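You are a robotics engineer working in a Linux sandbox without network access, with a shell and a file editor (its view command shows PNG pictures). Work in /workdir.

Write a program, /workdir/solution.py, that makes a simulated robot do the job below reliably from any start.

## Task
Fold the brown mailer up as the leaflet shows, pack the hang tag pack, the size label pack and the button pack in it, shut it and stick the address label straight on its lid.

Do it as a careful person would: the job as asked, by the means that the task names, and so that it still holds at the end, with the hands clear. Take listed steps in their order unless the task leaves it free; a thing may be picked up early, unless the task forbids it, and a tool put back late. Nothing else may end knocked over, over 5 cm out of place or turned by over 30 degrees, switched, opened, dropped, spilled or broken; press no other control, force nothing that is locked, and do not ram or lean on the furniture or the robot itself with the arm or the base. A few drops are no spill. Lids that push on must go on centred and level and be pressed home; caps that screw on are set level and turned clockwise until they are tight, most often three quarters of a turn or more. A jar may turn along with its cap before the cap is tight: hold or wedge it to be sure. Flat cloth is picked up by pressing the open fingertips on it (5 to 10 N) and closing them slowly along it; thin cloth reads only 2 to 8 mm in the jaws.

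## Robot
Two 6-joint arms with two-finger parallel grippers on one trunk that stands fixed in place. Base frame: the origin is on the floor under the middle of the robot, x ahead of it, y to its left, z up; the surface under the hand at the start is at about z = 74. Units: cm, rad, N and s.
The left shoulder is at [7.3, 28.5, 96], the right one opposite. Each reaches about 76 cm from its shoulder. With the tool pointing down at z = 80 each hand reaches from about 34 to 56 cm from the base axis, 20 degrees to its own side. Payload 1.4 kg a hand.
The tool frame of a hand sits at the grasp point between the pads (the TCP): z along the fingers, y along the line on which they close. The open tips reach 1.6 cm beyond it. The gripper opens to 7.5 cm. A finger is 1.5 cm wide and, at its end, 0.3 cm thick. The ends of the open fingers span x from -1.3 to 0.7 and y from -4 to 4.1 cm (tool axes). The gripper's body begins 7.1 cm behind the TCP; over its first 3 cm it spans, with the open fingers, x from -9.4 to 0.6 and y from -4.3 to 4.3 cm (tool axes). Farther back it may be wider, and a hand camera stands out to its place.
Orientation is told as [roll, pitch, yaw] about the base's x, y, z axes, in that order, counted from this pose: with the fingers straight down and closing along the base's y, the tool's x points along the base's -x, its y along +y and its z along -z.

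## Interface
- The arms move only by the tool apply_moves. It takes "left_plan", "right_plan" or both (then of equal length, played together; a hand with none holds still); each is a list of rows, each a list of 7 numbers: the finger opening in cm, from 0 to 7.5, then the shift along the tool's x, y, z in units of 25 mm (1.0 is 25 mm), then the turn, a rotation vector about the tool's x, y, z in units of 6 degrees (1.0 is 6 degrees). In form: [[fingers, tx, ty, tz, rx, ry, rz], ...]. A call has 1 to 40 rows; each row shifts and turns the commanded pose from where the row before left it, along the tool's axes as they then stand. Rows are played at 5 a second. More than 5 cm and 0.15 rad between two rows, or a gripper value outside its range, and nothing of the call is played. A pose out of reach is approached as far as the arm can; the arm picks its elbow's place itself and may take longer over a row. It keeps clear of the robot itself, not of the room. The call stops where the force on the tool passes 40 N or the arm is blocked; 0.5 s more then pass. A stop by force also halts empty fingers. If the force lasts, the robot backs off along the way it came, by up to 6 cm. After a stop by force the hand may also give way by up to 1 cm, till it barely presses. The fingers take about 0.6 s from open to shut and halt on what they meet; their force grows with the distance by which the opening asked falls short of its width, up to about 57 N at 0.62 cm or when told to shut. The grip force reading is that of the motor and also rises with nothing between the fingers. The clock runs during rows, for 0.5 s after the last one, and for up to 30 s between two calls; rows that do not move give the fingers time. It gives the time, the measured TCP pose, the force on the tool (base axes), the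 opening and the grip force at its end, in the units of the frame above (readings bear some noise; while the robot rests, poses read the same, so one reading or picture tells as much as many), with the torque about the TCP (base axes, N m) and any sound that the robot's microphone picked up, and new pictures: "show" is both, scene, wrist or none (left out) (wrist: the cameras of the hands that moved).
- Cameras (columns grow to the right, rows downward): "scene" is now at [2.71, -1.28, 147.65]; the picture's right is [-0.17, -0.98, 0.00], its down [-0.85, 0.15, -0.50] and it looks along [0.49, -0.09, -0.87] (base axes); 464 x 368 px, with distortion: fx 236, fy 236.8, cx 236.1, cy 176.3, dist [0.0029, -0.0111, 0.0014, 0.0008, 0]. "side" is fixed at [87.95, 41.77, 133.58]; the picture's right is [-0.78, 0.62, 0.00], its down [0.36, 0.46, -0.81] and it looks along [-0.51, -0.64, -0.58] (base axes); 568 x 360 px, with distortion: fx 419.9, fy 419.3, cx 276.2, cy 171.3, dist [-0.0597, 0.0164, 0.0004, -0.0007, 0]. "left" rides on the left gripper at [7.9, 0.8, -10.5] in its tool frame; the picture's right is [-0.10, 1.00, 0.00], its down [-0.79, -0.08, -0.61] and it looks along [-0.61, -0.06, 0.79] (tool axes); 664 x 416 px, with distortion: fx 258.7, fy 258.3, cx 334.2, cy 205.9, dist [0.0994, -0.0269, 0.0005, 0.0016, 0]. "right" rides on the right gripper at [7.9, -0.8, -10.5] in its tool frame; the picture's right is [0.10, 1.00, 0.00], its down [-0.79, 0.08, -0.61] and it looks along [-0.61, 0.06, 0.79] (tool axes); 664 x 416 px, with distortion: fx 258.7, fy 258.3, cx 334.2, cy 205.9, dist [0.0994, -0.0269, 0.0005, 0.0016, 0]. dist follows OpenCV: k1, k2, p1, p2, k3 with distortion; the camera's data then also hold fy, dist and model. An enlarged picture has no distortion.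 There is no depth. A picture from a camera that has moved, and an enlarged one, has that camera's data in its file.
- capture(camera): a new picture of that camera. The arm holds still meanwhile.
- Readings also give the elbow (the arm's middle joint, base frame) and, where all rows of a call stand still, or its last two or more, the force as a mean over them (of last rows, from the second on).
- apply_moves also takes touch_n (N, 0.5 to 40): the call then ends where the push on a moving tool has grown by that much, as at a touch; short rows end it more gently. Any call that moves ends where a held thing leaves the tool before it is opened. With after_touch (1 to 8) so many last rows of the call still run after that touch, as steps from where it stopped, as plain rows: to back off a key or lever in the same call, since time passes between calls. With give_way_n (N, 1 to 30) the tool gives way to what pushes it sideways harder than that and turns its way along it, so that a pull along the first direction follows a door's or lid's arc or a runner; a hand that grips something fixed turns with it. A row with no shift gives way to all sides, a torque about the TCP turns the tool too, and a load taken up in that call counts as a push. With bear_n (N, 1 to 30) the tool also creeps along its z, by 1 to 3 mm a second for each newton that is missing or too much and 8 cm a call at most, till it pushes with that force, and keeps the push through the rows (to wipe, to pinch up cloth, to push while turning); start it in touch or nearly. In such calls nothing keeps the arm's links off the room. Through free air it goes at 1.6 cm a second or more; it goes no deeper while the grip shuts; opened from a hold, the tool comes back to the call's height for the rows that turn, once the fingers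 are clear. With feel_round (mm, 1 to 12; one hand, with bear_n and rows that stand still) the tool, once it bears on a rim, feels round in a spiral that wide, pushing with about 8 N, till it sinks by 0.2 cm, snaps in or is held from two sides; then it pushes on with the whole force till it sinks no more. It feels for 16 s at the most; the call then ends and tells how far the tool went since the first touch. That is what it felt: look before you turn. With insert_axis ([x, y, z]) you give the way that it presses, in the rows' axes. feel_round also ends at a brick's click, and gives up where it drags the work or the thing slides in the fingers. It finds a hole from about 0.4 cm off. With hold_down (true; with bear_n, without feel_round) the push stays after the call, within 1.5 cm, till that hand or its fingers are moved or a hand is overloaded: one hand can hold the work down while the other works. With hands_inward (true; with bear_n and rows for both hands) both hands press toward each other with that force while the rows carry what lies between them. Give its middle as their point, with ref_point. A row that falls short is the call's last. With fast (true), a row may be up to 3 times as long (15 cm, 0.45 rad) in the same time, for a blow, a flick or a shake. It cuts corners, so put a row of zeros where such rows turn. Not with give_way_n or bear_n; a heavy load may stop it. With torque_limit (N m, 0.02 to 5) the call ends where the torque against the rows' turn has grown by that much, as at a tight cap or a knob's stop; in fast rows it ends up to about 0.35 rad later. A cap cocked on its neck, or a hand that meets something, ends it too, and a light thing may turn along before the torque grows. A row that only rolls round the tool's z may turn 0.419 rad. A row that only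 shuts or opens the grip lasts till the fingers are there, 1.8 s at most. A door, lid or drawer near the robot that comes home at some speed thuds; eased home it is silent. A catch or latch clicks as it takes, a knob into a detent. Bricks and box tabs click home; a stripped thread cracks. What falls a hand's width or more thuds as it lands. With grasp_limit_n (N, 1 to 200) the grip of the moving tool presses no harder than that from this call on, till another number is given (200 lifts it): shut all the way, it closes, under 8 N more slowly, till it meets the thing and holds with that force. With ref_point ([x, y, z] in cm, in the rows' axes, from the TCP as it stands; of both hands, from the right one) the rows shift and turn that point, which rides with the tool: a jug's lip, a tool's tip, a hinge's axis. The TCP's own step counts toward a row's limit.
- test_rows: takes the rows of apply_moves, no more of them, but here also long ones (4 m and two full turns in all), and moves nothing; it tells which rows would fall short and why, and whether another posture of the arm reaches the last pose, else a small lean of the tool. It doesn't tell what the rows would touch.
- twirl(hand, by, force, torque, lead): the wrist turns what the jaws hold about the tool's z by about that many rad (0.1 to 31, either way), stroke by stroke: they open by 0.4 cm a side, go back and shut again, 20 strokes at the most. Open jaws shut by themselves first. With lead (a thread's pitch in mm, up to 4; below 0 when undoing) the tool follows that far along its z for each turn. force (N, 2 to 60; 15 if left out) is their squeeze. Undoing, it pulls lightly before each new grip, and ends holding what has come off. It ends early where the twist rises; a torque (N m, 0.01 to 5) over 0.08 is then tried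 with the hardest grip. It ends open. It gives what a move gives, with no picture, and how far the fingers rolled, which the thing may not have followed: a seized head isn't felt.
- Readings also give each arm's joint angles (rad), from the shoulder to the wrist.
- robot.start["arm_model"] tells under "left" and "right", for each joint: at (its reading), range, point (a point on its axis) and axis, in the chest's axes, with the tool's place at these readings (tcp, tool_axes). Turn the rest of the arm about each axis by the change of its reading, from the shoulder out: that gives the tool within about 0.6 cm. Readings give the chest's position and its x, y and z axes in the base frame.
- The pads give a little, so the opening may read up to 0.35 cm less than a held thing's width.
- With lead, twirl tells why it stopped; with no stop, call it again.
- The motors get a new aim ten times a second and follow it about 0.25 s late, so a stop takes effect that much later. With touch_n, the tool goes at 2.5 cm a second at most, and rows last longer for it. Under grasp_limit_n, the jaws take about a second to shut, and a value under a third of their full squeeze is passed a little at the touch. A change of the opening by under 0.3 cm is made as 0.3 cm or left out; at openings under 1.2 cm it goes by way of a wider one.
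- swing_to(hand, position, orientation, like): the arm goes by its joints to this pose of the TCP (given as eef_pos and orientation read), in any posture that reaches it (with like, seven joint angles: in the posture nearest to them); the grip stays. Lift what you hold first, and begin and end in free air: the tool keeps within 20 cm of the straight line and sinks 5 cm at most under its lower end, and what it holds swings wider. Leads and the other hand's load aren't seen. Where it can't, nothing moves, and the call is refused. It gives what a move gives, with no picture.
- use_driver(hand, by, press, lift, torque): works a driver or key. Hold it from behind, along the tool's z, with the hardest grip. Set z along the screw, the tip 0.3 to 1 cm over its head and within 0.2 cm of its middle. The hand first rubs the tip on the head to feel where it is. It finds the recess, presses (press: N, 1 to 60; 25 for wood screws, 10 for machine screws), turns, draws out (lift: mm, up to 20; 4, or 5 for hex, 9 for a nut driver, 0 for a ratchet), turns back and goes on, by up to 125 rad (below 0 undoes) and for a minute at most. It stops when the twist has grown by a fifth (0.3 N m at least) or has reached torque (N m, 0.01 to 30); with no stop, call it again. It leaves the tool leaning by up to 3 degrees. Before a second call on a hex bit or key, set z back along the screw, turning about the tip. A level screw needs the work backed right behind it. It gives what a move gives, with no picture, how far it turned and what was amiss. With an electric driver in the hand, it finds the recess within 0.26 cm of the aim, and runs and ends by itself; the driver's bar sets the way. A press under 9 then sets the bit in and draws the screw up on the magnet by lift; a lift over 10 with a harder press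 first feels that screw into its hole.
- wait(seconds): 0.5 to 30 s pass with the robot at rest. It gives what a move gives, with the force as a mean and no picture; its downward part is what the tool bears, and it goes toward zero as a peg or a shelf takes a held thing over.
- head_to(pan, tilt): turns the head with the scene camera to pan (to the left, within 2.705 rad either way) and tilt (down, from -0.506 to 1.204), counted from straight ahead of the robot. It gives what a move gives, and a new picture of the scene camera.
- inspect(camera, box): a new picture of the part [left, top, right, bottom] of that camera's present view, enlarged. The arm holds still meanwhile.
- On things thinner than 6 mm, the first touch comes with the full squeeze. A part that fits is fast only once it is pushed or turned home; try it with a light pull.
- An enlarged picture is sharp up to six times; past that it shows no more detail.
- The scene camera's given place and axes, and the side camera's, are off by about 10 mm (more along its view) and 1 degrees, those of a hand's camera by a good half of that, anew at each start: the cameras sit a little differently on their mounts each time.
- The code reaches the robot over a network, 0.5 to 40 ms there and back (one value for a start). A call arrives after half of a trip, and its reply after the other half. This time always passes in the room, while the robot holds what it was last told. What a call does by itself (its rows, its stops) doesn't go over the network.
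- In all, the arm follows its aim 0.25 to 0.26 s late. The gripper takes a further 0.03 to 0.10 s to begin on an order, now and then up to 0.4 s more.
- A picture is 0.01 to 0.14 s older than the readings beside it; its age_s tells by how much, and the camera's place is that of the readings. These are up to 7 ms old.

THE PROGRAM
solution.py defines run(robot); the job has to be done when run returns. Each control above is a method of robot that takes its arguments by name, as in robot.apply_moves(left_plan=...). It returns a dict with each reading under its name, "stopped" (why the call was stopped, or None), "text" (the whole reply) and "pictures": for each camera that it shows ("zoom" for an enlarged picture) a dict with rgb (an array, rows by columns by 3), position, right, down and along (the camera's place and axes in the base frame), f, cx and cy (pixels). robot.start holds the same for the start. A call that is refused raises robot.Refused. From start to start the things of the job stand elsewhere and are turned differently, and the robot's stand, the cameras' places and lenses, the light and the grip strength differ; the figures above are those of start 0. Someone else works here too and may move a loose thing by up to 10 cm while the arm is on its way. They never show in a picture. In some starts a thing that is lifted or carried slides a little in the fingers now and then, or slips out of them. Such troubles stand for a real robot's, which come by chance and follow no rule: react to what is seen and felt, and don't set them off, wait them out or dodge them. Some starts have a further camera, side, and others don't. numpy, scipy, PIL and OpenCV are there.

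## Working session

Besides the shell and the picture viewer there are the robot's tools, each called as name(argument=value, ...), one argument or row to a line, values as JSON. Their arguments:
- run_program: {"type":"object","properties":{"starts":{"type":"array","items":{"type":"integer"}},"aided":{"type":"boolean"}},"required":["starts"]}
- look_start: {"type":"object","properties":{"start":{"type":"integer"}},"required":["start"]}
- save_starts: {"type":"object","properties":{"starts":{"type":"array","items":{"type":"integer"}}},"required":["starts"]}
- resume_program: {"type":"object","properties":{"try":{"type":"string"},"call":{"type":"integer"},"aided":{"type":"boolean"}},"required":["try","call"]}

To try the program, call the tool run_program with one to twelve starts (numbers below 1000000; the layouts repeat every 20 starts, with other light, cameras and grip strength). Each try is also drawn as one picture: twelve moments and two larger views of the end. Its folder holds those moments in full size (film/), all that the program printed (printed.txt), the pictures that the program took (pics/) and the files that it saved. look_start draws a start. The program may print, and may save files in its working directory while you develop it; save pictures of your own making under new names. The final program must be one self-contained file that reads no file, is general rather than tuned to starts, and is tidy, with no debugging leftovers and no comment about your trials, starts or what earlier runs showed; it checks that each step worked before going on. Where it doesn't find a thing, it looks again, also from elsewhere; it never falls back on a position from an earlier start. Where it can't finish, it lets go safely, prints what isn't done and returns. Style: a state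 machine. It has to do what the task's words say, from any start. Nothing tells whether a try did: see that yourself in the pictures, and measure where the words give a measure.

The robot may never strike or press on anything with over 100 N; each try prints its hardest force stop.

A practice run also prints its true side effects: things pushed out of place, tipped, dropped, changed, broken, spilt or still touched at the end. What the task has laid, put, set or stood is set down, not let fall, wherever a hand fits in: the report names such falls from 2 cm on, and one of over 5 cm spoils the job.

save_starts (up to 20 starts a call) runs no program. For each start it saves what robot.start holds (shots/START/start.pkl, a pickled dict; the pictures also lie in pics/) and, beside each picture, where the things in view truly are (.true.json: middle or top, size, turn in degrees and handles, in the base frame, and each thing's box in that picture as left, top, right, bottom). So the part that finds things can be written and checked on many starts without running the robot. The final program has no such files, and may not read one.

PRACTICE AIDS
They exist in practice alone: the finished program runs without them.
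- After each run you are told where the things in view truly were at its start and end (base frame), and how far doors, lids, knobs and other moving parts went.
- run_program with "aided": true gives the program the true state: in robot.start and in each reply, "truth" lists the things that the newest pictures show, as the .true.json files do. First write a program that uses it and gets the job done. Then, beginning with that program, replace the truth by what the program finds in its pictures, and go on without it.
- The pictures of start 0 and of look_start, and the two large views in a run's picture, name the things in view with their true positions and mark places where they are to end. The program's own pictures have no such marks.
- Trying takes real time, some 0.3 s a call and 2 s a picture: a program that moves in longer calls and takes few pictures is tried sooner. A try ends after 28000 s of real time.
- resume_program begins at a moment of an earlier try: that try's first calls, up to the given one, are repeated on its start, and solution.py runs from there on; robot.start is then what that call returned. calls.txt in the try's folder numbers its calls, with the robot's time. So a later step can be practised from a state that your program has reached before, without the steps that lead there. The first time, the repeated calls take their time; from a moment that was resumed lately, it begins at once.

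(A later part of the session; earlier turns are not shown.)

```bash
cd /workdir && cat p2_see.py; cat xl.py; cat x1.py
```

```text
# ---------------------------------------------------------------- the mailer's shape

def both_sides(half):
    return half + [(u, -v) for u, v in half[::-1]]


def panel_table():
    """name: (parent, point on the crease, crease axis, outline), all on the flat blank."""
    notch = [(-11.85 + 1.05 * s, 1.05 * c) for c, s in map(cos_sin, (90, 60, 30, 0))]
    corner = [(26.0 + 2.45 * s, 4.8 + 2.45 * c) for c, s in map(cos_sin, (0, 22, 45, 68, 90))]
    panels = {
        "base": (None, (0, 0), (0, 1), both_sides([(-5.67, 8.83), (5.67, 8.83)])),
        "front": ("base", (-5.67, 0), (0, 1), both_sides(notch + [(-11.85, 8.5), (-5.67, 8.5)])),
        "back": ("base", (5.67, 0), (0, -1), both_sides([(5.67, 8.5), (11.97, 8.5)])),
        "lid": ("back", (11.97, 0), (0, -1), both_sides([(11.97, 7.66), (22.9, 7.66)])),
        "tuck": ("lid", (22.95, 0), (0, -1), both_sides([(22.95, 7.25)] + corner)),
    }
    ear = [(5.98, 8.5), (5.98, 13.4), (6.3, 13.65), (10.15, 13.65), (11.5, 11.3), (11.75, 8.5)]
    inner = [(5.35, 15.81), (5.1, 21.8), (4.05, 21.8), (3.9, 22.1), (2.1, 22.1), (1.9, 21.8)]
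    wing = [(12.15, 7.66), (12.4, 8.6), (12.8, 9.6), (13.5, 10.6), (15.0, 12.0), (16.7, 13.0), (20.3, 13.0), (22.25, 7.66)]
    for side, s in SIDE.items():
        for name, parent, crease, outline in (
                ("front ear", "front", 8.5, [(-u, v) for u, v in ear]),
                ("back ear", "back", 8.5, ear),
                ("outer", "base", 8.83, [(-5.8, 8.83), (-5.8, 15.1), (5.8, 15.1), (5.8, 8.83)]),
                ("top", side + " outer", 15.14, [(-5.4, 15.14), (-5.4, 15.81), (5.4, 15.81), (5.4, 15.14)]),
                ("inner", side + " top", 15.81, inner + [(-u, v) for u, v in inner[::-1]]),
                ("wing", "lid", 7.66, wing)):
            panels[f"{side} {name}"] = (parent, (0, s * crease), (s, 0), [(u, s * v) for u, v in outline])
    return panels


PANELS = panel_table()
CARD = 0.3
GRID, GRID_ORIGIN = 20, vec(22, 30)      # cells per cm, and the base's middle, in maps of the flat blank


def panel_frames(folds):
    """Each panel's turn and shift from the flat blank to where the creases' angles put it."""
    frames = {"base": (np.eye(3), np.zeros(3))}
    for name, (parent, point, axis, _) in PANELS.items():
        if parent:
            (R, t), pivot = frames[parent], vec(*point, CARD / 2)
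            turn = rot(vec(*axis, 0) * np.radians(folds[name]))
            frames[name] = R @ turn, t + R @ (pivot - turn @ pivot)
    return frames


def outline_map():
    """Signed distance from the flat blank's outline, negative inside."""
    inside = np.zeros((60 * GRID, 60 * GRID), np.uint8)
    for *_, outline in PANELS.values():
        cv2.fillPoly(inside, [np.round((np.array(outline) + GRID_ORIGIN) * GRID).astype(np.int32)], 1)
    inside = cv2.morphologyEx(inside, cv2.MORPH_CLOSE, np.ones((7, 7)))
    signed = cv2.distanceTransform(1 - inside, cv2.DIST_L2, 5) - cv2.distanceTransform(inside, cv2.DIST_L2, 5)
    return cv2.GaussianBlur(signed / GRID, (0, 0), 1)


OUTLINE = outline_map()


# ---------------------------------------------------------------- pictures

CARD_TINT = vec(0.43, 0.19)              # ln(R/B) and ln(R/G), over those of the table


def sample(image, xy):
    flat = xy.reshape(xy.shape[0], -1, 2).astype(np.float32)
    out = cv2.remap(image, flat[..., 0], flat[..., 1], cv2.INTER_LINEAR, borderMode=cv2.BORDER_REPLICATE)
    return out.reshape(xy.shape[:-1] + image.shape[2:])


class View:
    """A picture with its camera's pose, as brightness and tint relative to the table."""

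    def __init__(self, picture, white=None):
        self.rgb = picture["rgb"]
        self.size = vec(self.rgb.shape[1], self.rgb.shape[0])
        self.p = vec(*picture["position"])
        self.R = Rotation.from_matrix(np.array([picture["right"], picture["down"], picture["along"]]).T).as_matrix()
        self.focal = vec(picture["f"], picture.get("fy", picture["f"]))
        self.middle = vec(picture["cx"], picture["cy"])
        self.lens = vec(*picture.get("dist", [0] * 5))
        log = np.log(cv2.GaussianBlur(self.rgb.astype(np.float32), (0, 0), 0.8) + 4)
        self.light = log.mean(-1)
        tint = np.stack([log[..., 0] - log[..., 2], log[..., 0] - log[..., 1]], -1)
        self.white = self.table_tint(tint) if white is None else white
        self.tint = (tint - self.white).astype(np.float32)

    def table_tint(self, tint):
        spots = np.mgrid[30:60:0.5, -40:20:0.5, TABLE:TABLE + 1].reshape(3, -1).T
        pixels = self.pixels(spots[self.shows(spots)])
        light, tint = sample(self.light, pixels), sample(tint, pixels)
        tint = tint[light > np.percentile(light, 60)]
        return np.median(tint[tint[:, 0] < np.percentile(tint[:, 0], 10) + 0.15], 0)

    def pixels(self, points, pose=None):
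        p, R = pose or (self.p, self.R)
        d = (points - p) @ R
        depth = np.maximum(d[..., 2], 1e-3)
        x, y = np.clip(d[..., 0] / depth, -1.6, 1.6), np.clip(d[..., 1] / depth, -1.2, 1.2)
        k1, k2, p1, p2, k3 = self.lens
        r = x * x + y * y
        gain = 1 + r * (k1 + r * (k2 + r * k3))
        bent = [x * gain + 2 * p1 * x * y + p2 * (r + 2 * x * x), y * gain + p1 * (r + 2 * y * y) + 2 * p2 * x * y]
        return np.stack(bent, -1) * self.focal + self.middle

    def shows(self, points, border=2):
        pixels = self.pixels(points)
        return ((pixels > border) & (pixels < self.size - 1 - border)).all(-1) & ((points - self.p) @ self.R[:, 2] > 1)

    def rays(self, pixels):
        """Directions in the camera's own axes."""
        K = np.array([[self.focal[0], 0, self.middle[0]], [0, self.focal[1], self.middle[1]], [0, 0, 1]])
        flat = cv2.undistortPoints(np.asarray(pixels, float).reshape(-1, 1, 2), K, self.lens)[:, 0]
        return np.c_[flat, np.ones(len(flat))]

    def on_level(self, pixels, z):
        d = self.rays(pixels) @ self.R.T
        return self.p + d * ((z - self.p[2]) / np.minimum(d[:, 2], -0.02))[:, None]

    def brown(self):
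        off = self.tint - CARD_TINT
        mask = ((off[..., 0] > -0.22) & (off[..., 0] < 0.25) & (abs(off[..., 1] - 0.42 * off[..., 0]) < 0.08)).astype(np.uint8)
        return cv2.morphologyEx(cv2.morphologyEx(mask, cv2.MORPH_OPEN, np.ones((3, 3))), cv2.MORPH_CLOSE, np.ones((3, 3)))

    def card_rim(self):
        """Rays to where the largest stretches of card end against the table."""
        count, labels, stats, _ = cv2.connectedComponentsWithStats(self.brown())
        if count < 2:
            return np.zeros((0, 3))
        area = stats[1:, cv2.CC_STAT_AREA]
        mask = np.isin(labels, 1 + np.flatnonzero(area > 0.2 * area.max())).astype(np.uint8)
        rim = np.vstack([c[:, 0] for c in cv2.findContours(mask, cv2.RETR_EXTERNAL, cv2.CHAIN_APPROX_NONE)[0]])[::2].astype(float)
        soft = cv2.GaussianBlur(mask.astype(np.float32), (0, 0), 2)
        out = -np.stack([sample(cv2.Sobel(soft, -1, 1, 0), rim), sample(cv2.Sobel(soft, -1, 0, 1), rim)], -1)
        out /= np.linalg.norm(out, axis=1)[:, None] + 1e-9
        beyond = rim + 5 * out
        free = ((rim > 4) & (rim < self.size - 5)).all(1) & (sample(self.tint, beyond)[:, 0] < 0.15)
        free &= sample(self.light, beyond) > sample(self.light, rim - 6 * out) - 0.1
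        return self.rays((rim + 0.5 * out)[free]) if free.any() else np.zeros((0, 3))


def rim_miss(rays, p, R, centre, yaw):
    """How far rays from a camera pass the outline of a flat blank (cm, as seen from about 20 cm)."""
    B = yawed(yaw)
    d, eye = rays @ R.T @ B, (p - centre) @ B
    drop = np.minimum(d[:, 2], -0.05)
    miss = [sample(OUTLINE, ((eye + d * ((z - eye[2]) / drop)[:, None])[:, :2] + GRID_ORIGIN) * GRID) for z in (0, CARD)]
    return np.minimum(*miss) * np.maximum(0.6, 20 * drop / -eye[2]) * np.sqrt(-drop / np.linalg.norm(d, axis=1))


def finger_ends(g):
    """The two fingers' corners that stand out farthest in the hand camera's picture."""
    return np.array([(0.6, s * (g / 2 + 0.19), 1.6) for s in (1, -1)])


def find_finger_ends(views, guesses):
    """Where those corners are, in pictures whose background changes while the fingers stay."""
    red = np.percentile([v.rgb[..., 0] for v in views], 75, axis=0).astype(np.float32)
    found = []
    for x, y in np.round(guesses).astype(int):
        patch = cv2.resize(cv2.GaussianBlur(red[y - 25:y + 30, x - 30:x + 30], (0, 0), 0.5), None, fx=4, fy=4, interpolation=cv2.INTER_CUBIC)
        level = (np.percentile(patch, 4) + np.percentile(patch, 60)) / 2
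        _, labels, stats, _ = cv2.connectedComponentsWithStats((patch < level).astype(np.uint8))
        rows, columns = np.nonzero(labels == 1 + stats[1:, cv2.CC_STAT_AREA].argmax())
        found.append((vec(columns[rows <= rows.min() + 6].mean(), rows.min() - 0.5) + 0.5) / 4 - 0.5 + (x - 30, y - 25))
    return np.array(found)


def mounted(mount, errors):
    """A hand camera's true place and axes in the tool frame."""
    return mount[0] + errors[15:18], rot(errors[18:21]) @ mount[1]


def fit_arm(arm, shots, mount, width, centre, yaw):
    """An arm's errors from its camera's (view, joints) of the flat blank; also the share of rim that fits."""
    first = shots[0][0]
    ends = find_finger_ends([view for view, _ in shots], first.pixels(finger_ends(width), mount))
    rims = [(view.card_rim(), q) for view, q in shots]
    rims = [(rays, q) for rays, q in rims if len(rays) > 30]
    if len(rims) < 4:
        return arm.errors, 0.0

    def camera(q, errors):
        (p, R), (place, axes) = arm.true_pose(q, errors), mounted(mount, errors)
        return p + R @ place, R @ axes

    def linearised(errors):
        parts = [slopes(lambda x: 0.02 * (first.pixels(finger_ends(width), mounted(mount, x)) - ends).ravel(), errors, [1e-4] * 21)] * 600
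        for rays, q in rims:
            parts.append(through_pose(lambda p, R: rim_miss(rays, p, R, centre, yaw), lambda x: camera(q, x), errors))
        return np.concatenate([e for e, _ in parts]), np.vstack([J for _, J in parts])

    errors = robust_fit(linearised, Arm.USUAL, Arm.SPREAD, [3, 3, 2, 2, 1, 1, 0.5, 0.5, 0.3, 0.3, 0.2, 0.2, 0.15, 0.15], 0.6)
    return errors, np.mean([np.mean(abs(rim_miss(rays, *camera(q, errors), centre, yaw)) < 0.2) for rays, q in rims])


def search_blank(view):
    """The flat blank's rough place and turn in a head picture, and the share of it that shows."""
    cell, low = 0.5, vec(-15, -70)
    grid = np.mgrid[0:240, 0:280].transpose(1, 2, 0) * cell + low
    spots = np.dstack([grid, np.full(grid.shape[:2], TABLE)])
    seen = sample(view.brown().astype(np.float32), view.pixels(spots)) * view.shows(spots)
    patch = np.mgrid[-62:63, -62:63].transpose(1, 2, 0) * cell
    best = (-np.inf,)
    for yaw in range(-180, 180, 4):
        signed = sample(OUTLINE, (patch @ yawed(yaw)[:2, :2] + GRID_ORIGIN) * GRID)
        shape = np.where(signed < 0, 1.0, np.where(signed < 2, -1.0, 0.0)).astype(np.float32)
        score = cv2.matchTemplate(seen.astype(np.float32), shape, cv2.TM_CCORR) / (signed < 0).sum()
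        at = np.unravel_index(score.argmax(), score.shape)
        best = max(best, (score.max(), yaw, *((vec(*at) + 62) * cell + low)))
    return vec(best[2], best[3], TABLE), float(best[1]), best[0]


def head_pose(view, errors):
    return view.p + view.R @ errors[:3], view.R @ rot(errors[3:])


def fit_blank(view, centre, yaw, with_head):
    """The flat blank's exact place and turn, a correction of the head camera, and the share of rim that fits."""
    rays = view.card_rim()
    if len(rays) < 30:
        return centre, yaw, np.zeros(6), 0.0

    def camera(x):
        (p, R), B = head_pose(view, x[3:]), yawed(x[2])
        return (p - vec(x[0], x[1], TABLE)) @ B, B.T @ R

    def residual(p, R):
        return rim_miss(rays, p, R, np.zeros(3), 0.0)

    spread = np.r_[5, 5, 10, np.r_[[1.0] * 3, np.radians([1.0] * 3)] * (1 if with_head else 1e-3)]
    x = robust_fit(lambda x: through_pose(residual, camera, x), np.r_[centre[:2], yaw, np.zeros(6)], spread,
                   [2, 1, 1, 0.5, 0.3, 0.2, 0.15, 0.1, 0.1], 0.2)
    return vec(x[0], x[1], TABLE), x[2], x[3:], np.mean(abs(residual(*camera(x))) < 0.2)


C=vec(.6,0,1.6)
LONG={'F':'front','B':'back','lid':'lid','tk':'tuck'}
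for a_,b_ in(('l','left'),('r','right')):
    for c_,d_ in(('fe','front ear'),('be','back ear'),('o','outer'),('t','top'),('i','inner'),('w','wing')): LONG[a_+c_]=b_+' '+d_
def fo(b,**k): return {**b.folds,**{LONG[n]:v for n,v in k.items()}}
def hold(b,h,p,R,g=3,n=15):
    b.way(h,[vec(*p,2),vec(*p,.3)],R,g,C); b.go(h,vec(*p,.3),R,g,C,push=vec(0,0,-n))
def rider(b,panel,pt,R,**at):
    """tool pose that rides with a panel: R holds at folds `at`"""
    panel=LONG.get(panel,panel); Rf=panel_frames(fo(b,**at))[panel][0].T@R
    def f(g=None,back=0,push=FREE,part=TIP,**k):
        Q,t=panel_frames(fo(b,**k))[panel]; return b.at(Q@(vec(*pt)-back*Rf[:,2])+t,Q@Rf,g,part,push)
    return f
def pry(b,h,hinge,out,L,R,tops=(19,36),rests=(0,7),press=18,limit=7,x=.6,dbg=False):
    H=b.hands; hinge=vec(*hinge,.3); out=vec(*out,0); s=-np.sign(R[:,1]@out); A=lambda g:vec(x,s*g/2,1.6); ax=np.cross(out,UP); dn=vec(0,0,-press)
    p=hinge-(7.5-L-.55)*out; R0=rot(ax*np.radians(-1))@R
    H.swing(**{h:b.at(p+(0,0,4),R0,7.5,A(7.5))}); b.way(h,[p+(0,0,1),p],R0,7.5,A(7.5))
    for top,rest in zip(tops,rests):
        b.go(h,p,R0,7.5,A(7.5),dn)
        H.rest(h,0,1,options=dict(grasp_limit_n=limit)); g=H.width(h); b.st('shut',h,part=A(g)); p1=b.where(h,A(g)); b.dz=p1[2]-.25; p1[2]=.3; d=g-L
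        way=[]
        for a in np.linspace(0,top,int(top/6)+1)[1:]:
            c,sn=cos_sin(a); way.append(b.at(p1,rot(ax*np.radians(a))@R,0,A(d*c+np.sqrt(L*L-(d*sn)**2)),dn))
        H.move(**{h:way}); b.st('turned',h,part=A(H.width(h)))
        if dbg: b.tr('',[h])
        H.move(options=dict(grasp_limit_n=200),**{h:b.at(p1,rot(ax*np.radians(top*.4))@R,0,A(g),dn)}) if 0 else 0
        H.rest(h,7.5,1,options=dict(grasp_limit_n=200))
        b.go(h,p+(0,0,.6),rot(ax*np.radians(top))@R,7.5,A(7.5))
        if top!=tops[-1]: b.tr('',[h],True); b.go(h,p+(0,0,.6),R0,7.5,A(7.5))
    b.go(h,p+(0,0,6),R0,7.5,A(7.5))
def fork(b,h,wall,th,c,dip,g=None,r=3.6,s=3.7,off=(0,0,0),push=FREE,cam=1):
    sg=-1 if wall=='F' else 1; ct,st=cos_sin(th); rh=vec(sg*ct,0,st); S=SIDE[h]
    d=yawed(-S*c-b.yaw)@vec(cos_sin(dip)[0],0,-cos_sin(dip)[1]); y=unit(np.cross(d,rh)); x=np.cross(y,d)
    if cam*x@rh>0: x,y=-x,-y
    e=-unit(d-(d@rh)*rh); p=vec(sg*5.67,S*8.5,.15)+r*rh+s*e
    return b.at(p+off,np.c_[x,y,d],g,vec(-.6,0,.3),push)
def take(b,h,stop,out,g=4.2,under=.7,away=4.5):
    """slides open fingers over a raised edge, the lower one `under` below the final pinch line"""
    H=b.hands; y=stop.R[:,1]*np.sign(stop.R[2,1]); o=yawed(b.yaw)@vec(*out,0); p=stop.p+y*(g/2-under)
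    H.swing(**{h:Stop(p+o*away+(0,0,5),stop.R,g)}); H.move(**{h:[Stop(p+o*away+(0,0,.7),stop.R,g),Stop(p+o*(away-1),stop.R,g),Stop(p,stop.R,g)]}); b.st('in',h)
    H.move(**{h:[Stop(stop.p+y*(x/2-under),stop.R,x) for x in(3,2)]+[Stop(stop.p,stop.R,1.3)]})
def earp(b,h,wall,th,phi,psi,r,s,g=None,push=FREE,cam=1):
    sg=-1 if wall=='F' else 1; S=SIDE[h]; e=h[0]+('fe' if wall=='F' else 'be'); Q,t=panel_frames(fo(b,**{wall:th,e:phi}))[LONG[e]]
    d=yawed(-S*psi*sg)@vec(0,-S,0); x=np.cross(UP,d); x*=-cam*sg*np.sign(x[0])
    return b.at(Q@vec(sg*(5.67+r),S*(8.5+s),.15)+t,Q@np.c_[x,np.cross(d,x),d],g,TIP,push)
def sched(S,a0,a1,n):
    S=np.array(S,float); return [(a,np.interp(a,S[:,0],S[:,1])) for a in np.linspace(a0,a1,n+1)[1:]]
def drag(b,centre,yaw,n=4):
    H=b.hands; R=down(180); P={h:vec(0,13*SIDE[h],.3) for h in SIDE}
    H.swing(**{h:Stop(b.world(P[h]+(0,0,4))-R@TIP,R,0) for h in SIDE})
    H.move(**{h:[Stop(b.world(P[h]+(0,0,z))-R@TIP,R,0) for z in(1,.2,-.5,-1,-1)] for h in SIDE}); b.st('down')
    z={h:b.where(h)[2]+74 for h in SIDE}; c0,y0=b.centre,b.yaw; way={h:[] for h in SIDE}
    def spot(h,k): p=c0+k*(centre-c0)+yawed(y0+k*(yaw-y0))@P[h]; p[2]=z[h]; return p
    for h in SIDE:
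        way[h].append(Stop(spot(h,0)-R@TIP,R,0,-n*UP))
        for k in np.linspace(0,1,7): way[h].append(Stop(spot(h,k)-R@TIP,R,0,n*(.8*unit(spot(h,k+.01)-spot(h,k))-UP)))
    H.move(step=1,**way); b.st('dragged')
    H.move(**{h:[Stop(H.pose(h)[0]+(0,0,k),R,0) for k in(0,5)] for h in SIDE}); b.centre,b.yaw=centre,yaw
def flank(R,E,e,n,depth):
    """tip place and the tool point that goes there, for a shut finger whose back pushes an edge E"""
    s=np.sign(R[:,1]@(n-e)); t=R@vec(0,-s*.19,.98); ax=np.cross(e,n); t=unit(t-(t@ax)*ax)
    return E+depth*(t if t@n<0 else -e), vec(0,s*.22,1.6)
def pusher(b,panel,edge,out,R,depth,width,L,radial=1.5,dz=0):
    panel=LONG.get(panel,panel); out=vec(*out,0)
    def f(a,load=1,off=(0,0,0)):
        Q,t=panel_frames({**b.folds,panel:a})[panel]; e,n=Q@out,Q[:,2]; r=R(a) if callable(R) else R
        p,part=flank(r,Q@vec(*edge,0)+t,e,n,depth); ft=.022*width*(.4*a+9.6)/(L-(depth if a>70 else 0))
        return b.at(p+off+(0,0,dz),r,0,part,load*(ft*n-radial*e))
    return f
def hold2(b,h,p,R,n=20):
    b.hands.swing(**{h:b.at(vec(*p,5),R,0,C)}); hold(b,h,p,R,0,n)
def unhold(b,h,up=8):
    H=b.hands; p,R=H.goal(h); H.move(**{h:[Stop(p,R),Stop(p+(0,0,up),R)]})
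def overfold(b,h,panel,f,out,a0,top=168,back=100,dbg=False):
    H=b.hands; o=vec(*out,0)
    H.swing(**{h:f(a0,0,2*o+(0,0,5))}); H.move(**{h:[f(a0,0,2*o+(0,0,1)),f(a0,0,1.5*o),f(a0,0)]})
    for A in([a0+5,a0+15,50,65,80],[95,110,125],[140,155,top,top]):
        H.move(**{h:[f(a) for a in A]}); b.st(str(A[-1]),h)
        if dbg: b.tr('',['side',h])
    H.move(**{h:[f(a,k) for a,k in zip(np.linspace(top,back,5)[1:],(.75,.5,.25,0))]+[f(back-10,0,2*o+(0,0,5))]})
def park(b,*hs):
    H=b.hands; H.swing(**{h:Stop(vec(25,36*SIDE[h],74+26),down(180)) for h in hs or SIDE})
def stroke(b,h,hinge,out,L,R,th,top,press=17,limit=7,x=.6,first=False):
    H=b.hands; hinge=vec(*hinge,.3); out=vec(*out,0); s=-np.sign(R[:,1]@out); A=lambda g:vec(x,s*g/2,1.6); ax=np.cross(out,UP); dn=vec(0,0,-press)
    p=hinge-(7.5-L*cos_sin(th)[0]-.6)*out; R0=rot(ax*np.radians(-1))@R; hc=L*cos_sin(th)[1]
    if first: H.swing(**{h:b.at(p+(0,0,hc+3),R0,7.5,A(7.5))})
    H.move(**{h:[b.at(p+(0,0,.6),R0,7.5,A(7.5)),b.at(p,R0,7.5,A(7.5)),b.at(p,R0,7.5,A(7.5),dn)]})
    H.rest(h,0,1,options=dict(grasp_limit_n=limit)); g=H.width(h); p1=b.where(h,A(g)); b.dz=p1[2]-.25; p1[2]=.3; d=(hinge-p1)@out
    print('  shut g',g,'d %.2f'%d,'dz %.2f'%b.dz,'th %.0f'%np.degrees(np.arccos(min(1,(g-d)/L))),'(%.0f)'%th); d=g-L*cos_sin(th)[0]
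    way=[]
    for a in np.linspace(0,top,int(top/6)+1)[1:]:
        c,sn=cos_sin(a); gp=d*c+np.sqrt(L*L-(d*sn+hc)**2); way.append(b.at(p1,rot(ax*np.radians(a))@R,0,A(gp),dn))
    H.move(**{h:way}); print('  pred g %.2f'%gp,'peak %.0f'%(top+np.degrees(np.arcsin((d*sn+hc)/L))),'got',H.width(h),b.where(h,A(H.width(h)))-p1); b.tr('',[h])
    H.move(options=dict(grasp_limit_n=200),**{h:[b.at(p1,rot(ax*np.radians(top*.7))@R,7.5,A((gp+7.5)/2),dn/2),b.at(p+(0,0,.6),rot(ax*np.radians(top*.4))@R,7.5,A(7.5))]})
def run(robot):
    b=Dev(robot); H=b.hands; h='left'; print(b.centre,b.yaw,b.gauge); b.tr('',use=True); print(b.centre,b.yaw)
    hinge=vec(8.3,8.5,.3); out=vec(0,1,0); L=5.15; R=ahead(25)@down(180); th=26
    s=-np.sign(R[:,1]@out); A=lambda g:vec(.6,s*g/2,1.6); ax=np.cross(out,UP); dn=vec(0,0,-17)
    p=hinge-(7.5-L*cos_sin(th)[0]-.6)*out; R0=rot(ax*np.radians(-1))@R
    H.swing(**{h:b.at(p+(0,0,5),R0,7.5,A(7.5))}); b.st('over',h,part=A(7.5)); b.tr('',[h])
    H.move(**{h:[b.at(p+(0,0,.6),R0,7.5,A(7.5)),b.at(p,R0,7.5,A(7.5))]}); b.st('down',h,part=A(7.5)); b.tr('',[h])
    H.move(**{h:b.at(p,R0,7.5,A(7.5),dn)}); b.st('press',h,part=A(7.5)); b.tr('',[h])
    H.rest(h,6,1,options=dict(grasp_limit_n=7)); b.st('6',h,part=A(H.width(h))); b.tr('',[h])
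    H.rest(h,4,1,options=dict(grasp_limit_n=7)); b.st('4',h,part=A(H.width(h))); b.tr('',[h])
    H.rest(h,0,1,options=dict(grasp_limit_n=7)); b.st('0',h,part=A(H.width(h))); b.tr('',[h])
```

View /workdir/start0/pics/000_side.png

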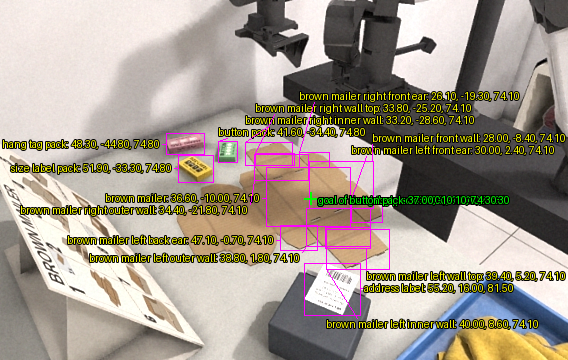

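View /workdir/v/a.png

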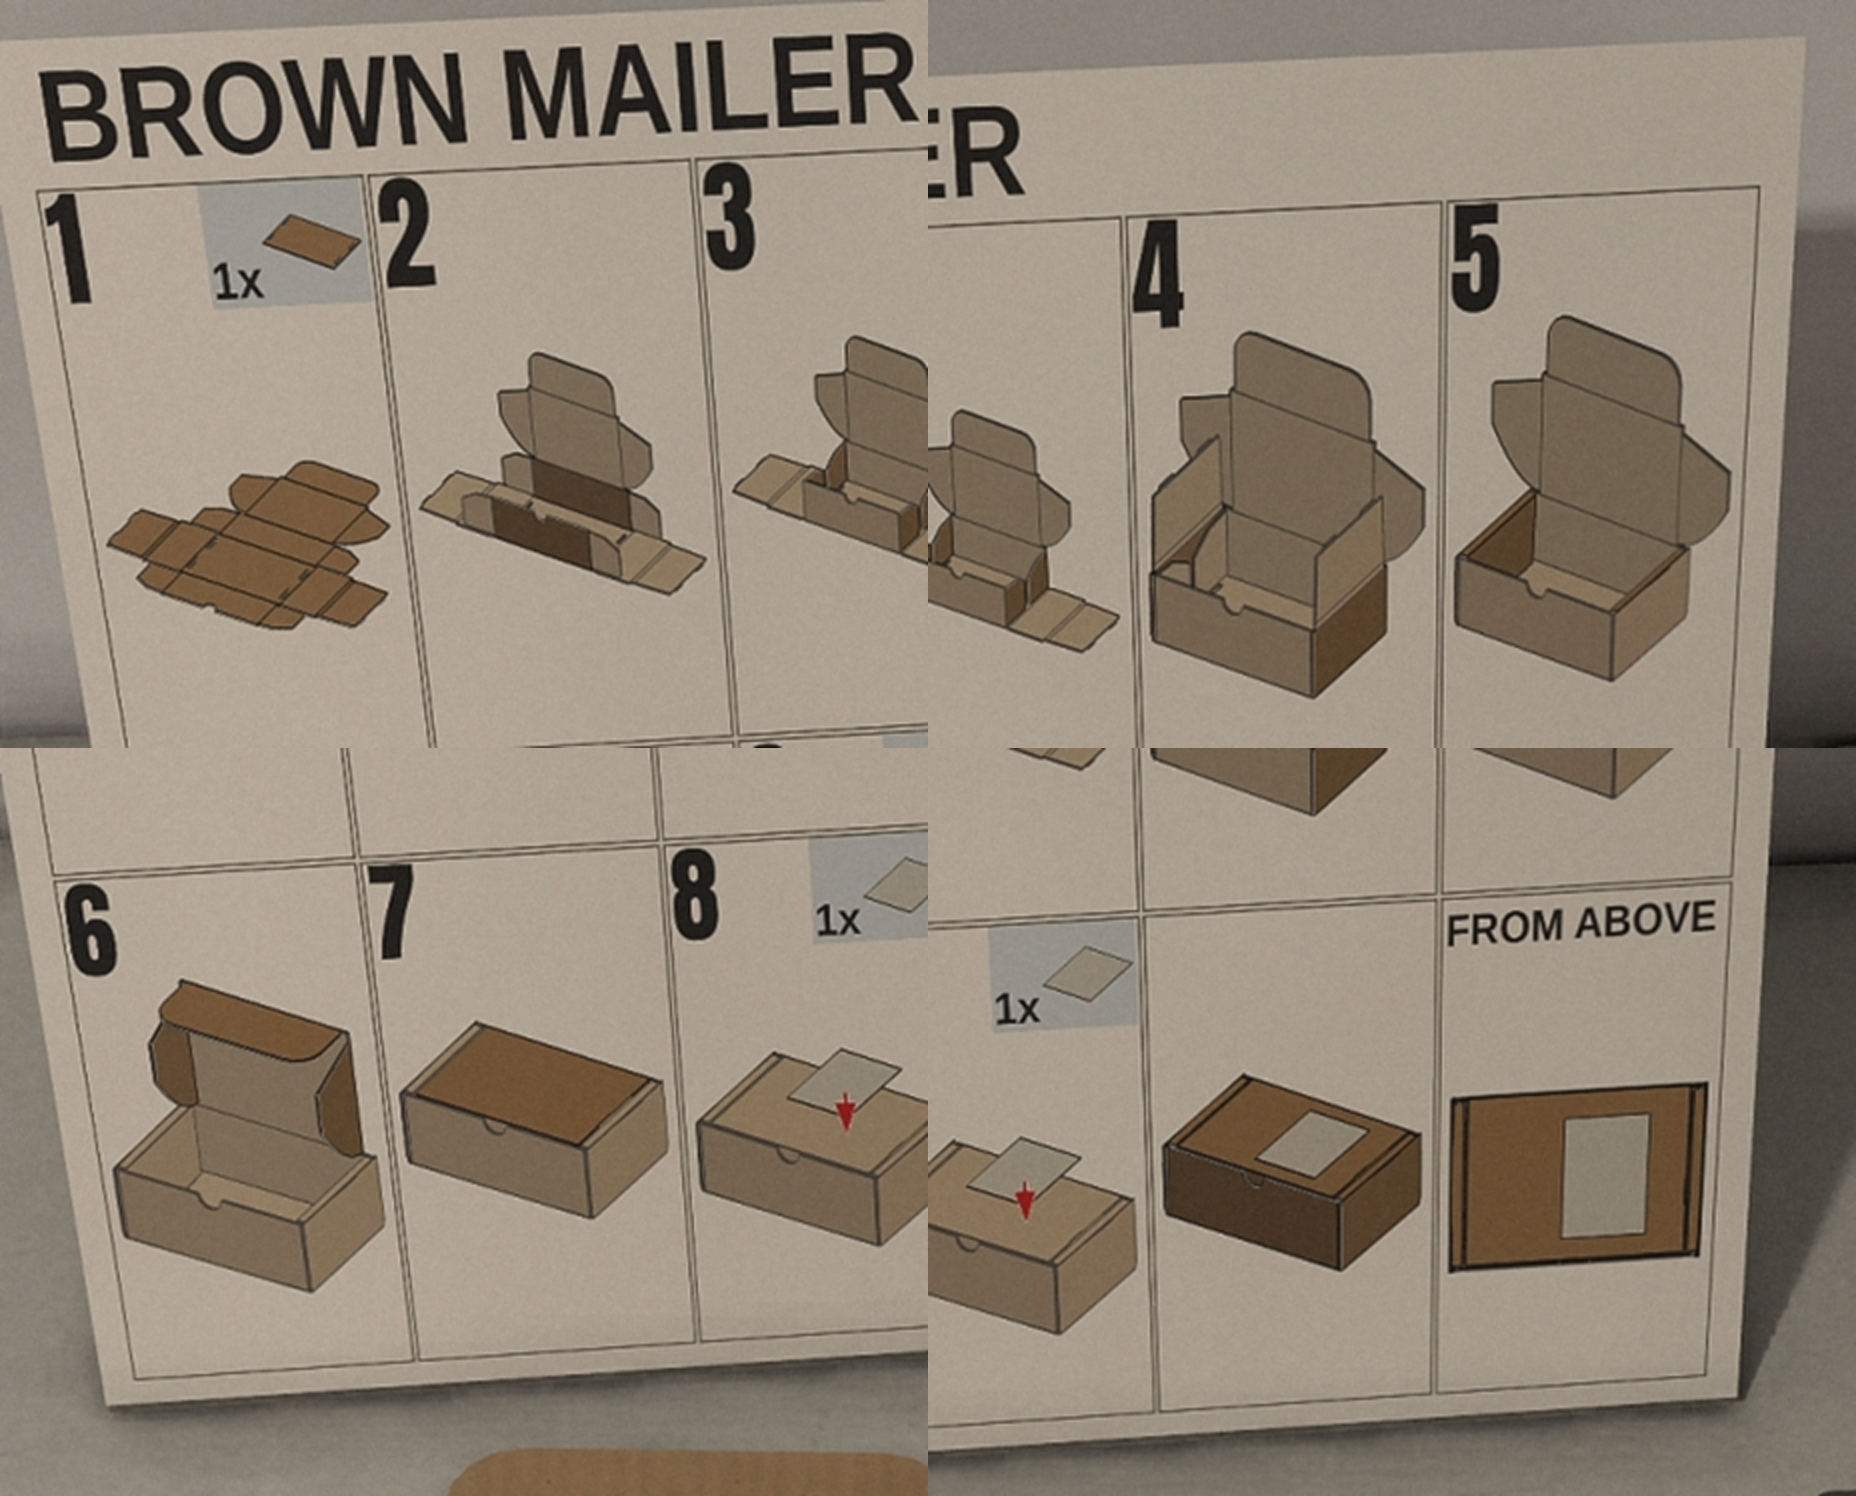

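```bash
cd /workdir && cat geom.py ck2.py off.py mon.py tab.py; python3 tab.py; ls runs | tail -20
```

```text
import numpy as np, cv2, pickle
from scipy.spatial import ConvexHull
from scipy.spatial.transform import Rotation as Rot
from kin import Kin
def A(*x): return np.array(x,float)
def rv(v): return Rot.from_rotvec(v).as_matrix()
def mir(p): return p+[(u,-v) for u,v in p[::-1]]
PANELS={'base':(None,None,None,mir([(-5.67,8.83),(5.67,8.83)])),
 'F':('base',(-5.67,0),(0,1),mir([(-11.85,8.5),(-5.67,8.5)])),
 'B':('base',(5.67,0),(0,-1),mir([(5.67,8.5),(11.97,8.5)])),
 'lid':('B',(11.97,0),(0,-1),mir([(11.97,7.66),(22.95,7.66)])),
 'tk':('lid',(22.95,0),(0,-1),mir([(22.95,7.25),(26.2,7.25),(27.2,6.9),(28.1,6.),(28.45,5.)]))}
for n,s in(('l',1),('r',-1)):
    f=lambda p:[(u,s*v) for u,v in p]
    PANELS[n+'fe']=('F',(0,s*8.5),(s,0),f([(-6,8.5),(-6,13.55),(-10.1,13.55),(-11.6,11.2),(-11.7,8.5)]))
    PANELS[n+'be']=('B',(0,s*8.5),(s,0),f([(6,8.5),(6,13.55),(10.1,13.55),(11.6,11.2),(11.7,8.5)]))
    PANELS[n+'o']=('base',(0,s*8.83),(s,0),f([(-5.75,8.83),(-5.75,15.14),(5.75,15.14),(5.75,8.83)]))
    PANELS[n+'t']=(n+'o',(0,s*15.14),(s,0),f([(-5.5,15.14),(-5.5,15.81),(5.5,15.81),(5.5,15.14)]))
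    PANELS[n+'i']=(n+'t',(0,s*15.81),(s,0),f([(-5.3,15.81),(-5.3,21.9),(5.3,21.9),(5.3,15.81)]))
    PANELS[n+'w']=('lid',(0,s*7.66),(s,0),f([(12.1,7.66),(12.6,9.4),(13.3,10.4),(15,12),(16.7,12.95),(20.3,12.95),(22.25,7.66)]))
def box_frames(ang):
    F={}
    for n,(par,pt,ax,_) in PANELS.items():
        if par is None: F[n]=(np.eye(3),np.zeros(3)); continue
        R=rv(A(*ax,0)*np.radians(ang.get(n,0))); p=A(*pt,.15); Rp,tp=F[par]
        F[n]=(Rp@R,tp+Rp@(p-R@p))
    return F
class Cvx:
    def __init__(s,V,name='',ds=.6):
        s.name=name; V=np.array(V,float); h=ConvexHull(V); s.V=V; s.T=h.simplices; s.E=h.equations; S=[V]
        for t in V[h.simplices]:
            n=int(max(np.linalg.norm(t-np.roll(t,1,0),axis=1))/ds)+1; i,j=np.triu_indices(n+1); w=np.c_[i,j-i,n-j]/n; S.append(w@t)
        S=np.vstack(S); s.S=S[np.unique(np.round(S/(ds*.5)),axis=0,return_index=True)[1]]
    def at(s,R,t):
        o=object.__new__(Cvx); o.name=s.name; o.T=s.T; o.V=s.V@R.T+t; o.S=s.S@R.T+t; n=s.E[:,:3]@R.T; o.E=np.c_[n,s.E[:,3]-n@t]; return o
def cd(a,b,far=4):
    gap=np.linalg.norm(np.maximum(0,np.maximum(a.V.min(0)-b.V.max(0),b.V.min(0)-a.V.max(0))))
    if gap>far: return gap
    f=lambda a,b:(a.S@b.E[:,:3].T+b.E[:,3]).max(1).min()
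    x,y=f(a,b),f(b,a)
    if min(x,y)<=0: return min(x,y)
    from scipy.spatial import cKDTree
    return max(gap,min(x,y),cKDTree(a.S).query(b.S)[0].min()-.25)
def dist(As,Bs,far=4): return min((cd(a,b,far),a.name,b.name) for a in As for b in Bs)
def boxv(x,y,z): return [(a,b,c) for a in x for b in y for c in z]
def cyl(p,q,r,n=10):
    p,q=A(*p),A(*q); z=(q-p)/np.linalg.norm(q-p); x=np.cross(z,(.3,.5,.81)); x/=np.linalg.norm(x); y=np.cross(z,x)
    return [e+r*(x*np.cos(t)+y*np.sin(t)) for e in(p,q) for t in np.arange(n)*2*np.pi/n]
PC={n:Cvx([(u,v,z) for u,v in P[3] for z in(0,.3)],n,.5) for n,P in PANELS.items()}
def box(ang,c=(0,0,0),B=np.eye(3)):
    return [PC[n].at(B@R,B@t+c) for n,(R,t) in box_frames(ang).items()]
FING={}
for s in(1,-1):
    FING[s]=[Cvx([(x,s*y,z) for z,xs,ys in((1.6,(-.55,.65),(0,.24)),(-1.2,(-3,.65),(0,.75))) for x in xs for y in ys],'tip',.3),
      Cvx([(x,s*y,z) for z,xs,ys in((-1.2,(-3,.65),(0,.75)),(-4.5,(-6.2,.65),(.3,2.15)),(-5.7,(-7.5,.65),(.4,2.7))) for x in xs for y in ys],'fin'),
      Cvx(boxv((-9.4,.65),(s*.4,s*2.7),(-6.9,-5.7)),'mount')]
BODY=[Cvx(boxv((-9.2,.6),(-4.4,4.4),(-8.9,-6.9)),'body',1),Cvx(cyl((-4.3,0,-8.9),(-4.3,0,-15),3),'motor',1),Cvx(boxv((-9.3,-7.3),(-1.7,1.7),(-11,-9)),'conn',1)]
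CAM={h:[Cvx([A(8.6,s*.85,-11.6)+rv((0,-.65,0))@v for v in np.array(boxv(*[(-1.1,1.1)]*3))],'cam'),Cvx(cyl((-1.3,0,-11.8),(8,s*.85,-11.8),.5,4),'stalk')] for h,s in(('left',1),('right',-1))}
def hand(h,p,R,g):
    return [f.at(R,p+R[:,1]*s*g/2) for s in(1,-1) for f in FING[s]]+[b.at(R,p) for b in BODY+CAM[h]]
_S=pickle.load(open('/workdir/shots/12/start.pkl','rb')); K={h:Kin(_S['arm_model'][h]) for h in('left','right')}
U={'w':Cvx(cyl((0,0,-3),(0,0,9.5),3.),'wrist5',1.2),'p':Cvx(cyl((0,0,-4),(0,0,4),3.5),'wrist4',1.2),'l':Cvx(boxv((-3,3),(-3.3,3.3),(0,7.4)),'link4',1.2),'f':Cvx(cyl((0,0,0),(0,0,25),3.4),'fore',1.5),'u':Cvx(cyl((0,0,0),(0,0,26),3.6),'upper',1.5)}
def fr(z,y):
    z=z/np.linalg.norm(z); y=y-z*(y@z); y/=np.linalg.norm(y); return np.c_[np.cross(y,z),y,z]
def arm(h,p,R,g,q=None):
    q,e=K[h].ik(p,R,q); _,_,P,X=K[h].fk(q); out=P[4]-P[3]; o=X[4]*np.sign(out@X[4]); w=P[4]-o*(out@o)
    return hand(h,p,R,g)+[U['w'].at(fr(o,X[3]),w),U['p'].at(fr(X[3],o),P[3]),U['l'].at(fr(w-P[3],X[3]),P[3]),U['f'].at(fr(P[3]-P[2],X[3]),P[2]),U['u'].at(fr(P[2]-P[1],X[3]),P[1])],q,e
PLAT=[Cvx(boxv((-8,15.5),(-43,45),(78,86.3)),'platform',2)]
def render(groups,c,az,el,span=40,W=420,H=340):
    az,el=np.radians([az,el]); f=-A(np.cos(el)*np.cos(az),np.cos(el)*np.sin(az),np.sin(el)); r=A(-np.sin(az),np.cos(az),0); d=np.cross(f,r)
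    im=np.full((H,W,3),235,np.uint8); Z=np.full((H,W),1e9); yy,xx=np.mgrid[:H,:W]; k=W/span
    for parts,col in groups:
        for o in parts:
            P=(o.V-c)@np.c_[r,d,f]*k+(W/2,H/2,0)
            for t,e in zip(o.T,o.E):
                if e[:3]@f>-1e-3: continue
                T=P[t]; x0,y0=np.maximum(0,np.floor(T[:,:2].min(0))).astype(int); x1,y1=np.minimum((W,H),np.ceil(T[:,:2].max(0))+1).astype(int)
                if x1<=x0 or y1<=y0: continue
                M=np.c_[T[:,:2],np.ones(3)]
                if abs(np.linalg.det(M))<1e-3: continue
                w=np.stack([xx[y0:y1,x0:x1],yy[y0:y1,x0:x1],np.ones((y1-y0,x1-x0))],-1)@np.linalg.inv(M); z=w@T[:,2]; m=(w.min(-1)>-.01)&(z<Z[y0:y1,x0:x1])
                Z[y0:y1,x0:x1][m]=z[m]; im[y0:y1,x0:x1][m]=A(*col)*(.45+.55*abs(e[:3]@(-f*.7+(0.2,0.1,.45)))).clip(0,1)
    return im
def scene(ang,c,L=None,R=None,B=np.eye(3)):
    g=[(box(ang,c,B),(90,150,215))]
    if L: g.append((arm('left',*L)[0],(230,150,110)))
    if R: g.append((arm('right',*R)[0],(120,200,120)))
    return g
def sheet(ims,cols):
    ims=ims+[ims[0]*0]*(-len(ims)%cols); cv2.imwrite('/workdir/v/g.png',np.vstack([np.hstack(ims[i:i+cols]) for i in range(0,len(ims),cols)]))
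# pose checker with the new names
from off import *
import geom, chk as _c
from geom import sheet
LONG={'F':'front','B':'back','lid':'lid','tk':'tuck'}
for a,b in(('l','left'),('r','right')):
    for c,d in(('fe','front ear'),('be','back ear'),('o','outer'),('t','top'),('i','inner'),('w','wing')): LONG[a+c]=b+' '+d
def on(panel,pt,ang):
    f={n:0 for n in PANELS}; f.update({LONG[k]:v for k,v in ang.items()}); R,t=panel_frames(f)[LONG.get(panel,panel)]; return R@vec(*pt)+t
chk=_c.chk
def aim(h,az,el,roll=0):
    """told for the left hand: pointing to compass az, el below the horizon, camera on top at roll 0; roll>0 turns camera to the pointing direction's left"""
    s=SIDE[h]; return yawed(s*az)@ahead(90-el)@down(s*roll)
import pickle
exec(open('/workdir/p1_core.py').read()); exec(open('/workdir/p2_see.py').read()); exec(open('/workdir/p3_job.py').read())
np.set_printoptions(precision=2,suppress=True,linewidth=200)
S=pickle.load(open('/workdir/shots/9/start.pkl','rb'))
class FR: start=S
H=Hands(FR)
import sys,glob,cv2,numpy as np
# mon.py run pattern cols width [i j k...]
d=sorted(glob.glob(f'/workdir/runs/{sys.argv[1]}*'))[-1]; f=sorted(sum([glob.glob(f'{d}/pics/*{p}*.png') for p in sys.argv[2].split(',')],[]))
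cols=int(sys.argv[3]); W=int(sys.argv[4])
if len(sys.argv)>5: f=eval('f['+sys.argv[5]+']') if ':' in sys.argv[5] else [f[int(i)] for i in sys.argv[5:]]
ims=[]
for x in f:
    i=cv2.imread(x); H=int(W*0.66); k=min(W/i.shape[1],H/i.shape[0]); i=cv2.resize(i,None,fx=k,fy=k,interpolation=cv2.INTER_AREA if k<1 else cv2.INTER_CUBIC)
    i=(255*(i/255.)**0.75).astype(np.uint8)
    o=np.zeros((H,W,3),np.uint8); o[:i.shape[0],:i.shape[1]]=i[:H,:W]; cv2.putText(o,x.split('/')[-1][:-4],(3,14),0,.5,(0,0,255),1); ims.append(o)
ims+=[ims[0]*0]*(-len(ims)%cols)
cv2.imwrite('/workdir/v/m.png',np.vstack([np.hstack(ims[r:r+cols]) for r in range(0,len(ims),cols)])); print(d,len(f))
import json,pickle,glob
for i in range(20):
    T={}
    for f in glob.glob(f'shots/{i}/pics/*.true.json'):
        for t in json.load(open(f))['things']: T[t['name']]=t
    s=pickle.load(open(f'shots/{i}/start.pkl','rb'))
    o=f'{i:2d} '
    for n in ['brown mailer','hang tag pack','size label pack','button pack','address label']:
        t=T.get(n)
        o+= f"| {t['centre']} {t['yaw']:.0f} " if t else '| - '
    print(o, T['brown mailer']['size'], [T[n]['size'] for n in ['hang tag pack','size label pack','button pack'] if n in T] if i<3 else '', list(s['pictures']) if len(s['pictures'])<4 else '')
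    if i in(12,): print(sorted(T))
 0 | [36.6, -10.0, 74.1] -100 | [48.3, -44.8, 74.8] -17 | [51.9, -33.3, 74.8] 96 | [41.6, -34.4, 74.8] -129 | [55.2, 16.0, 81.5] -66  [17.6, 11.3, 0.3] [[9.0, 4.5, 1.7], [8.0, 4.5, 1.7], [7.0, 4.2, 1.7]] 
 1 | [36.6, 4.3, 74.1] -87 | [54.5, -18.2, 74.8] 172 | [40.6, -36.2, 74.8] -42 | [58.3, -32.1, 74.8] 170 | [49.5, 27.3, 81.5] -107  [17.6, 11.3, 0.3] [[9.0, 4.5, 1.7], [8.0, 4.5, 1.7], [7.0, 4.2, 1.7]] 
 2 | [25.5, -2.3, 74.1] -96 | [39.0, -32.9, 74.8] 47 | [52.4, -30.7, 74.8] -74 | [24.0, -33.9, 74.8] -62 | [46.4, 27.2, 81.5] -109  [17.6, 11.3, 0.3] [[9.0, 4.5, 1.7], [8.0, 4.5, 1.7], [7.0, 4.2, 1.7]] 
 3 | [34.1, -11.2, 74.1] -82 | [38.6, -40.7, 74.8] 157 | [51.0, -29.2, 74.8] -43 | [22.4, -32.6, 74.8] -121 | [43.8, 24.6, 81.5] -97  [17.6, 11.3, 0.3]  
 4 | [38.0, -3.7, 74.1] -127 | [46.7, -35.3, 74.8] -75 | [64.9, -29.2, 74.8] 131 | [36.4, -32.3, 74.8] -118 | [52.1, 21.1, 81.5] -96  [17.6, 11.3, 0.3]  
 5 | [33.2, 3.2, 74.1] -105 | [57.9, -18.5, 74.8] -118 | [41.3, -28.3, 74.8] 16 | [28.8, -24.4, 74.8] 23 | [46.8, 27.4, 81.5] -67  [17.6, 11.3, 0.3]  
 6 | [42.5, 4.9, 74.1] -91 | [53.8, -18.3, 74.8] -93 | [64.3, -17.3, 74.8] 109 | [42.9, -37.3, 74.8] -13 | [51.5, 26.0, 81.5] -100  [17.6, 11.3, 0.3]  
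 7 | [44.1, 2.3, 74.1] -88 | [51.4, -30.1, 74.8] -30 | [59.5, -17.1, 74.8] -83 | [31.9, -20.0, 74.8] 162 | [60.1, 31.6, 81.5] -116  [17.6, 11.3, 0.3]  
 8 | [39.3, 2.0, 74.1] -83 | [46.1, -33.8, 74.8] -62 | [57.6, -24.2, 74.8] -120 | [67.1, -19.1, 74.8] 32 | [51.5, 24.6, 81.5] -96  [17.6, 11.3, 0.3]  
 9 | [39.2, 0.7, 74.1] -84 | [48.7, -31.8, 74.8] 155 | [55.3, -17.5, 74.8] -117 | [30.2, -20.9, 74.8] -93 | [50.1, 25.4, 81.5] -56  [17.6, 11.3, 0.3]  
10 | [38.8, 2.1, 74.1] -89 | [52.0, -21.9, 74.8] 55 | [52.2, -33.2, 74.8] 134 | [34.8, -28.5, 74.8] -106 | [56.8, 24.7, 81.5] -63  [17.6, 11.3, 0.3]  
11 | [51.0, -2.3, 74.1] 30 | [46.2, -30.6, 74.8] -24 | [64.8, -24.6, 74.8] -66 | [31.5, -25.2, 74.8] 102 | [58.3, 26.5, 81.5] -90  [17.6, 11.3, 0.3]  
12 | [43.3, 2.2, 74.1] -95 | [50.1, -26.4, 74.8] -69 | [59.8, -18.9, 74.8] 42 | [30.1, -30.5, 74.8] -67 | [50.5, 25.9, 81.5] -54  [17.6, 11.3, 0.3]  
['address label', 'brown mailer', 'brown mailer front wall', 'brown mailer inside', 'brown mailer left inner wall', 'brown mailer right back ear', 'brown mailer right front ear', 'brown mailer right inner wall', 'brown mailer right outer wall', 'brown mailer right wall top', 'button pack', 'hang tag pack', 'label feeder', 'shirt tray', 'size label pack', 'yellow t-shirt']
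13 | [26.7, 4.0, 74.1] -95 | [29.6, -31.1, 74.8] 45 | [52.3, -17.0, 74.8] 117 | [38.4, -19.0, 74.8] 73 | [50.3, 24.2, 81.5] -60  [17.6, 11.3, 0.3]  
14 | [41.5, -3.3, 74.1] -79 | [57.6, -28.7, 74.8] -165 | [74.4, -24.7, 74.8] 171 | [37.8, -33.5, 74.8] 111 | [54.2, 25.5, 81.5] -53  [17.6, 11.3, 0.3]  
15 | [31.3, -1.1, 74.1] -94 | [40.5, -29.0, 74.8] -95 | [49.7, -23.5, 74.8] 9 | [56.5, -35.0, 74.8] 73 | [52.9, 27.6, 81.5] -66  [17.6, 11.3, 0.3]  
16 | [38.9, 0.1, 74.1] -74 | [60.8, -13.8, 74.8] -13 | [53.7, -36.6, 74.8] -85 | [36.2, -25.5, 74.8] -64 | [54.8, 28.9, 81.5] -74  [17.6, 11.3, 0.3]  
17 | [25.3, 1.1, 74.1] -89 | [59.2, -18.5, 74.8] -172 | [46.0, -37.0, 74.8] 10 | [42.9, -21.6, 74.8] 34 | [49.9, 25.8, 81.5] -75  [17.6, 11.3, 0.3]  
18 | [33.7, 3.9, 74.1] -97 | [46.3, -34.6, 74.8] 18 | [53.3, -19.7, 74.8] -31 | [35.5, -38.2, 74.8] -109 | [50.9, 26.5, 81.5] -91  [17.6, 11.3, 0.3]  
19 | [34.7, -0.9, 74.1] -70 | [54.9, -34.7, 74.8] 83 | [45.6, -31.8, 74.8] 4 | [55.1, -15.5, 74.8] 143 | [49.0, 27.0, 81.5] -93  [17.6, 11.3, 0.3]  
033_start9
034_start9
035_start9
036_start9
037_start9
038_start9
039_start9
040_start9
041_start9
042_start9
043_start9
044_start9
045_start9
046_start9
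047_start9
048_start9
049_start9
050_start9
051_start9
052_start9
```

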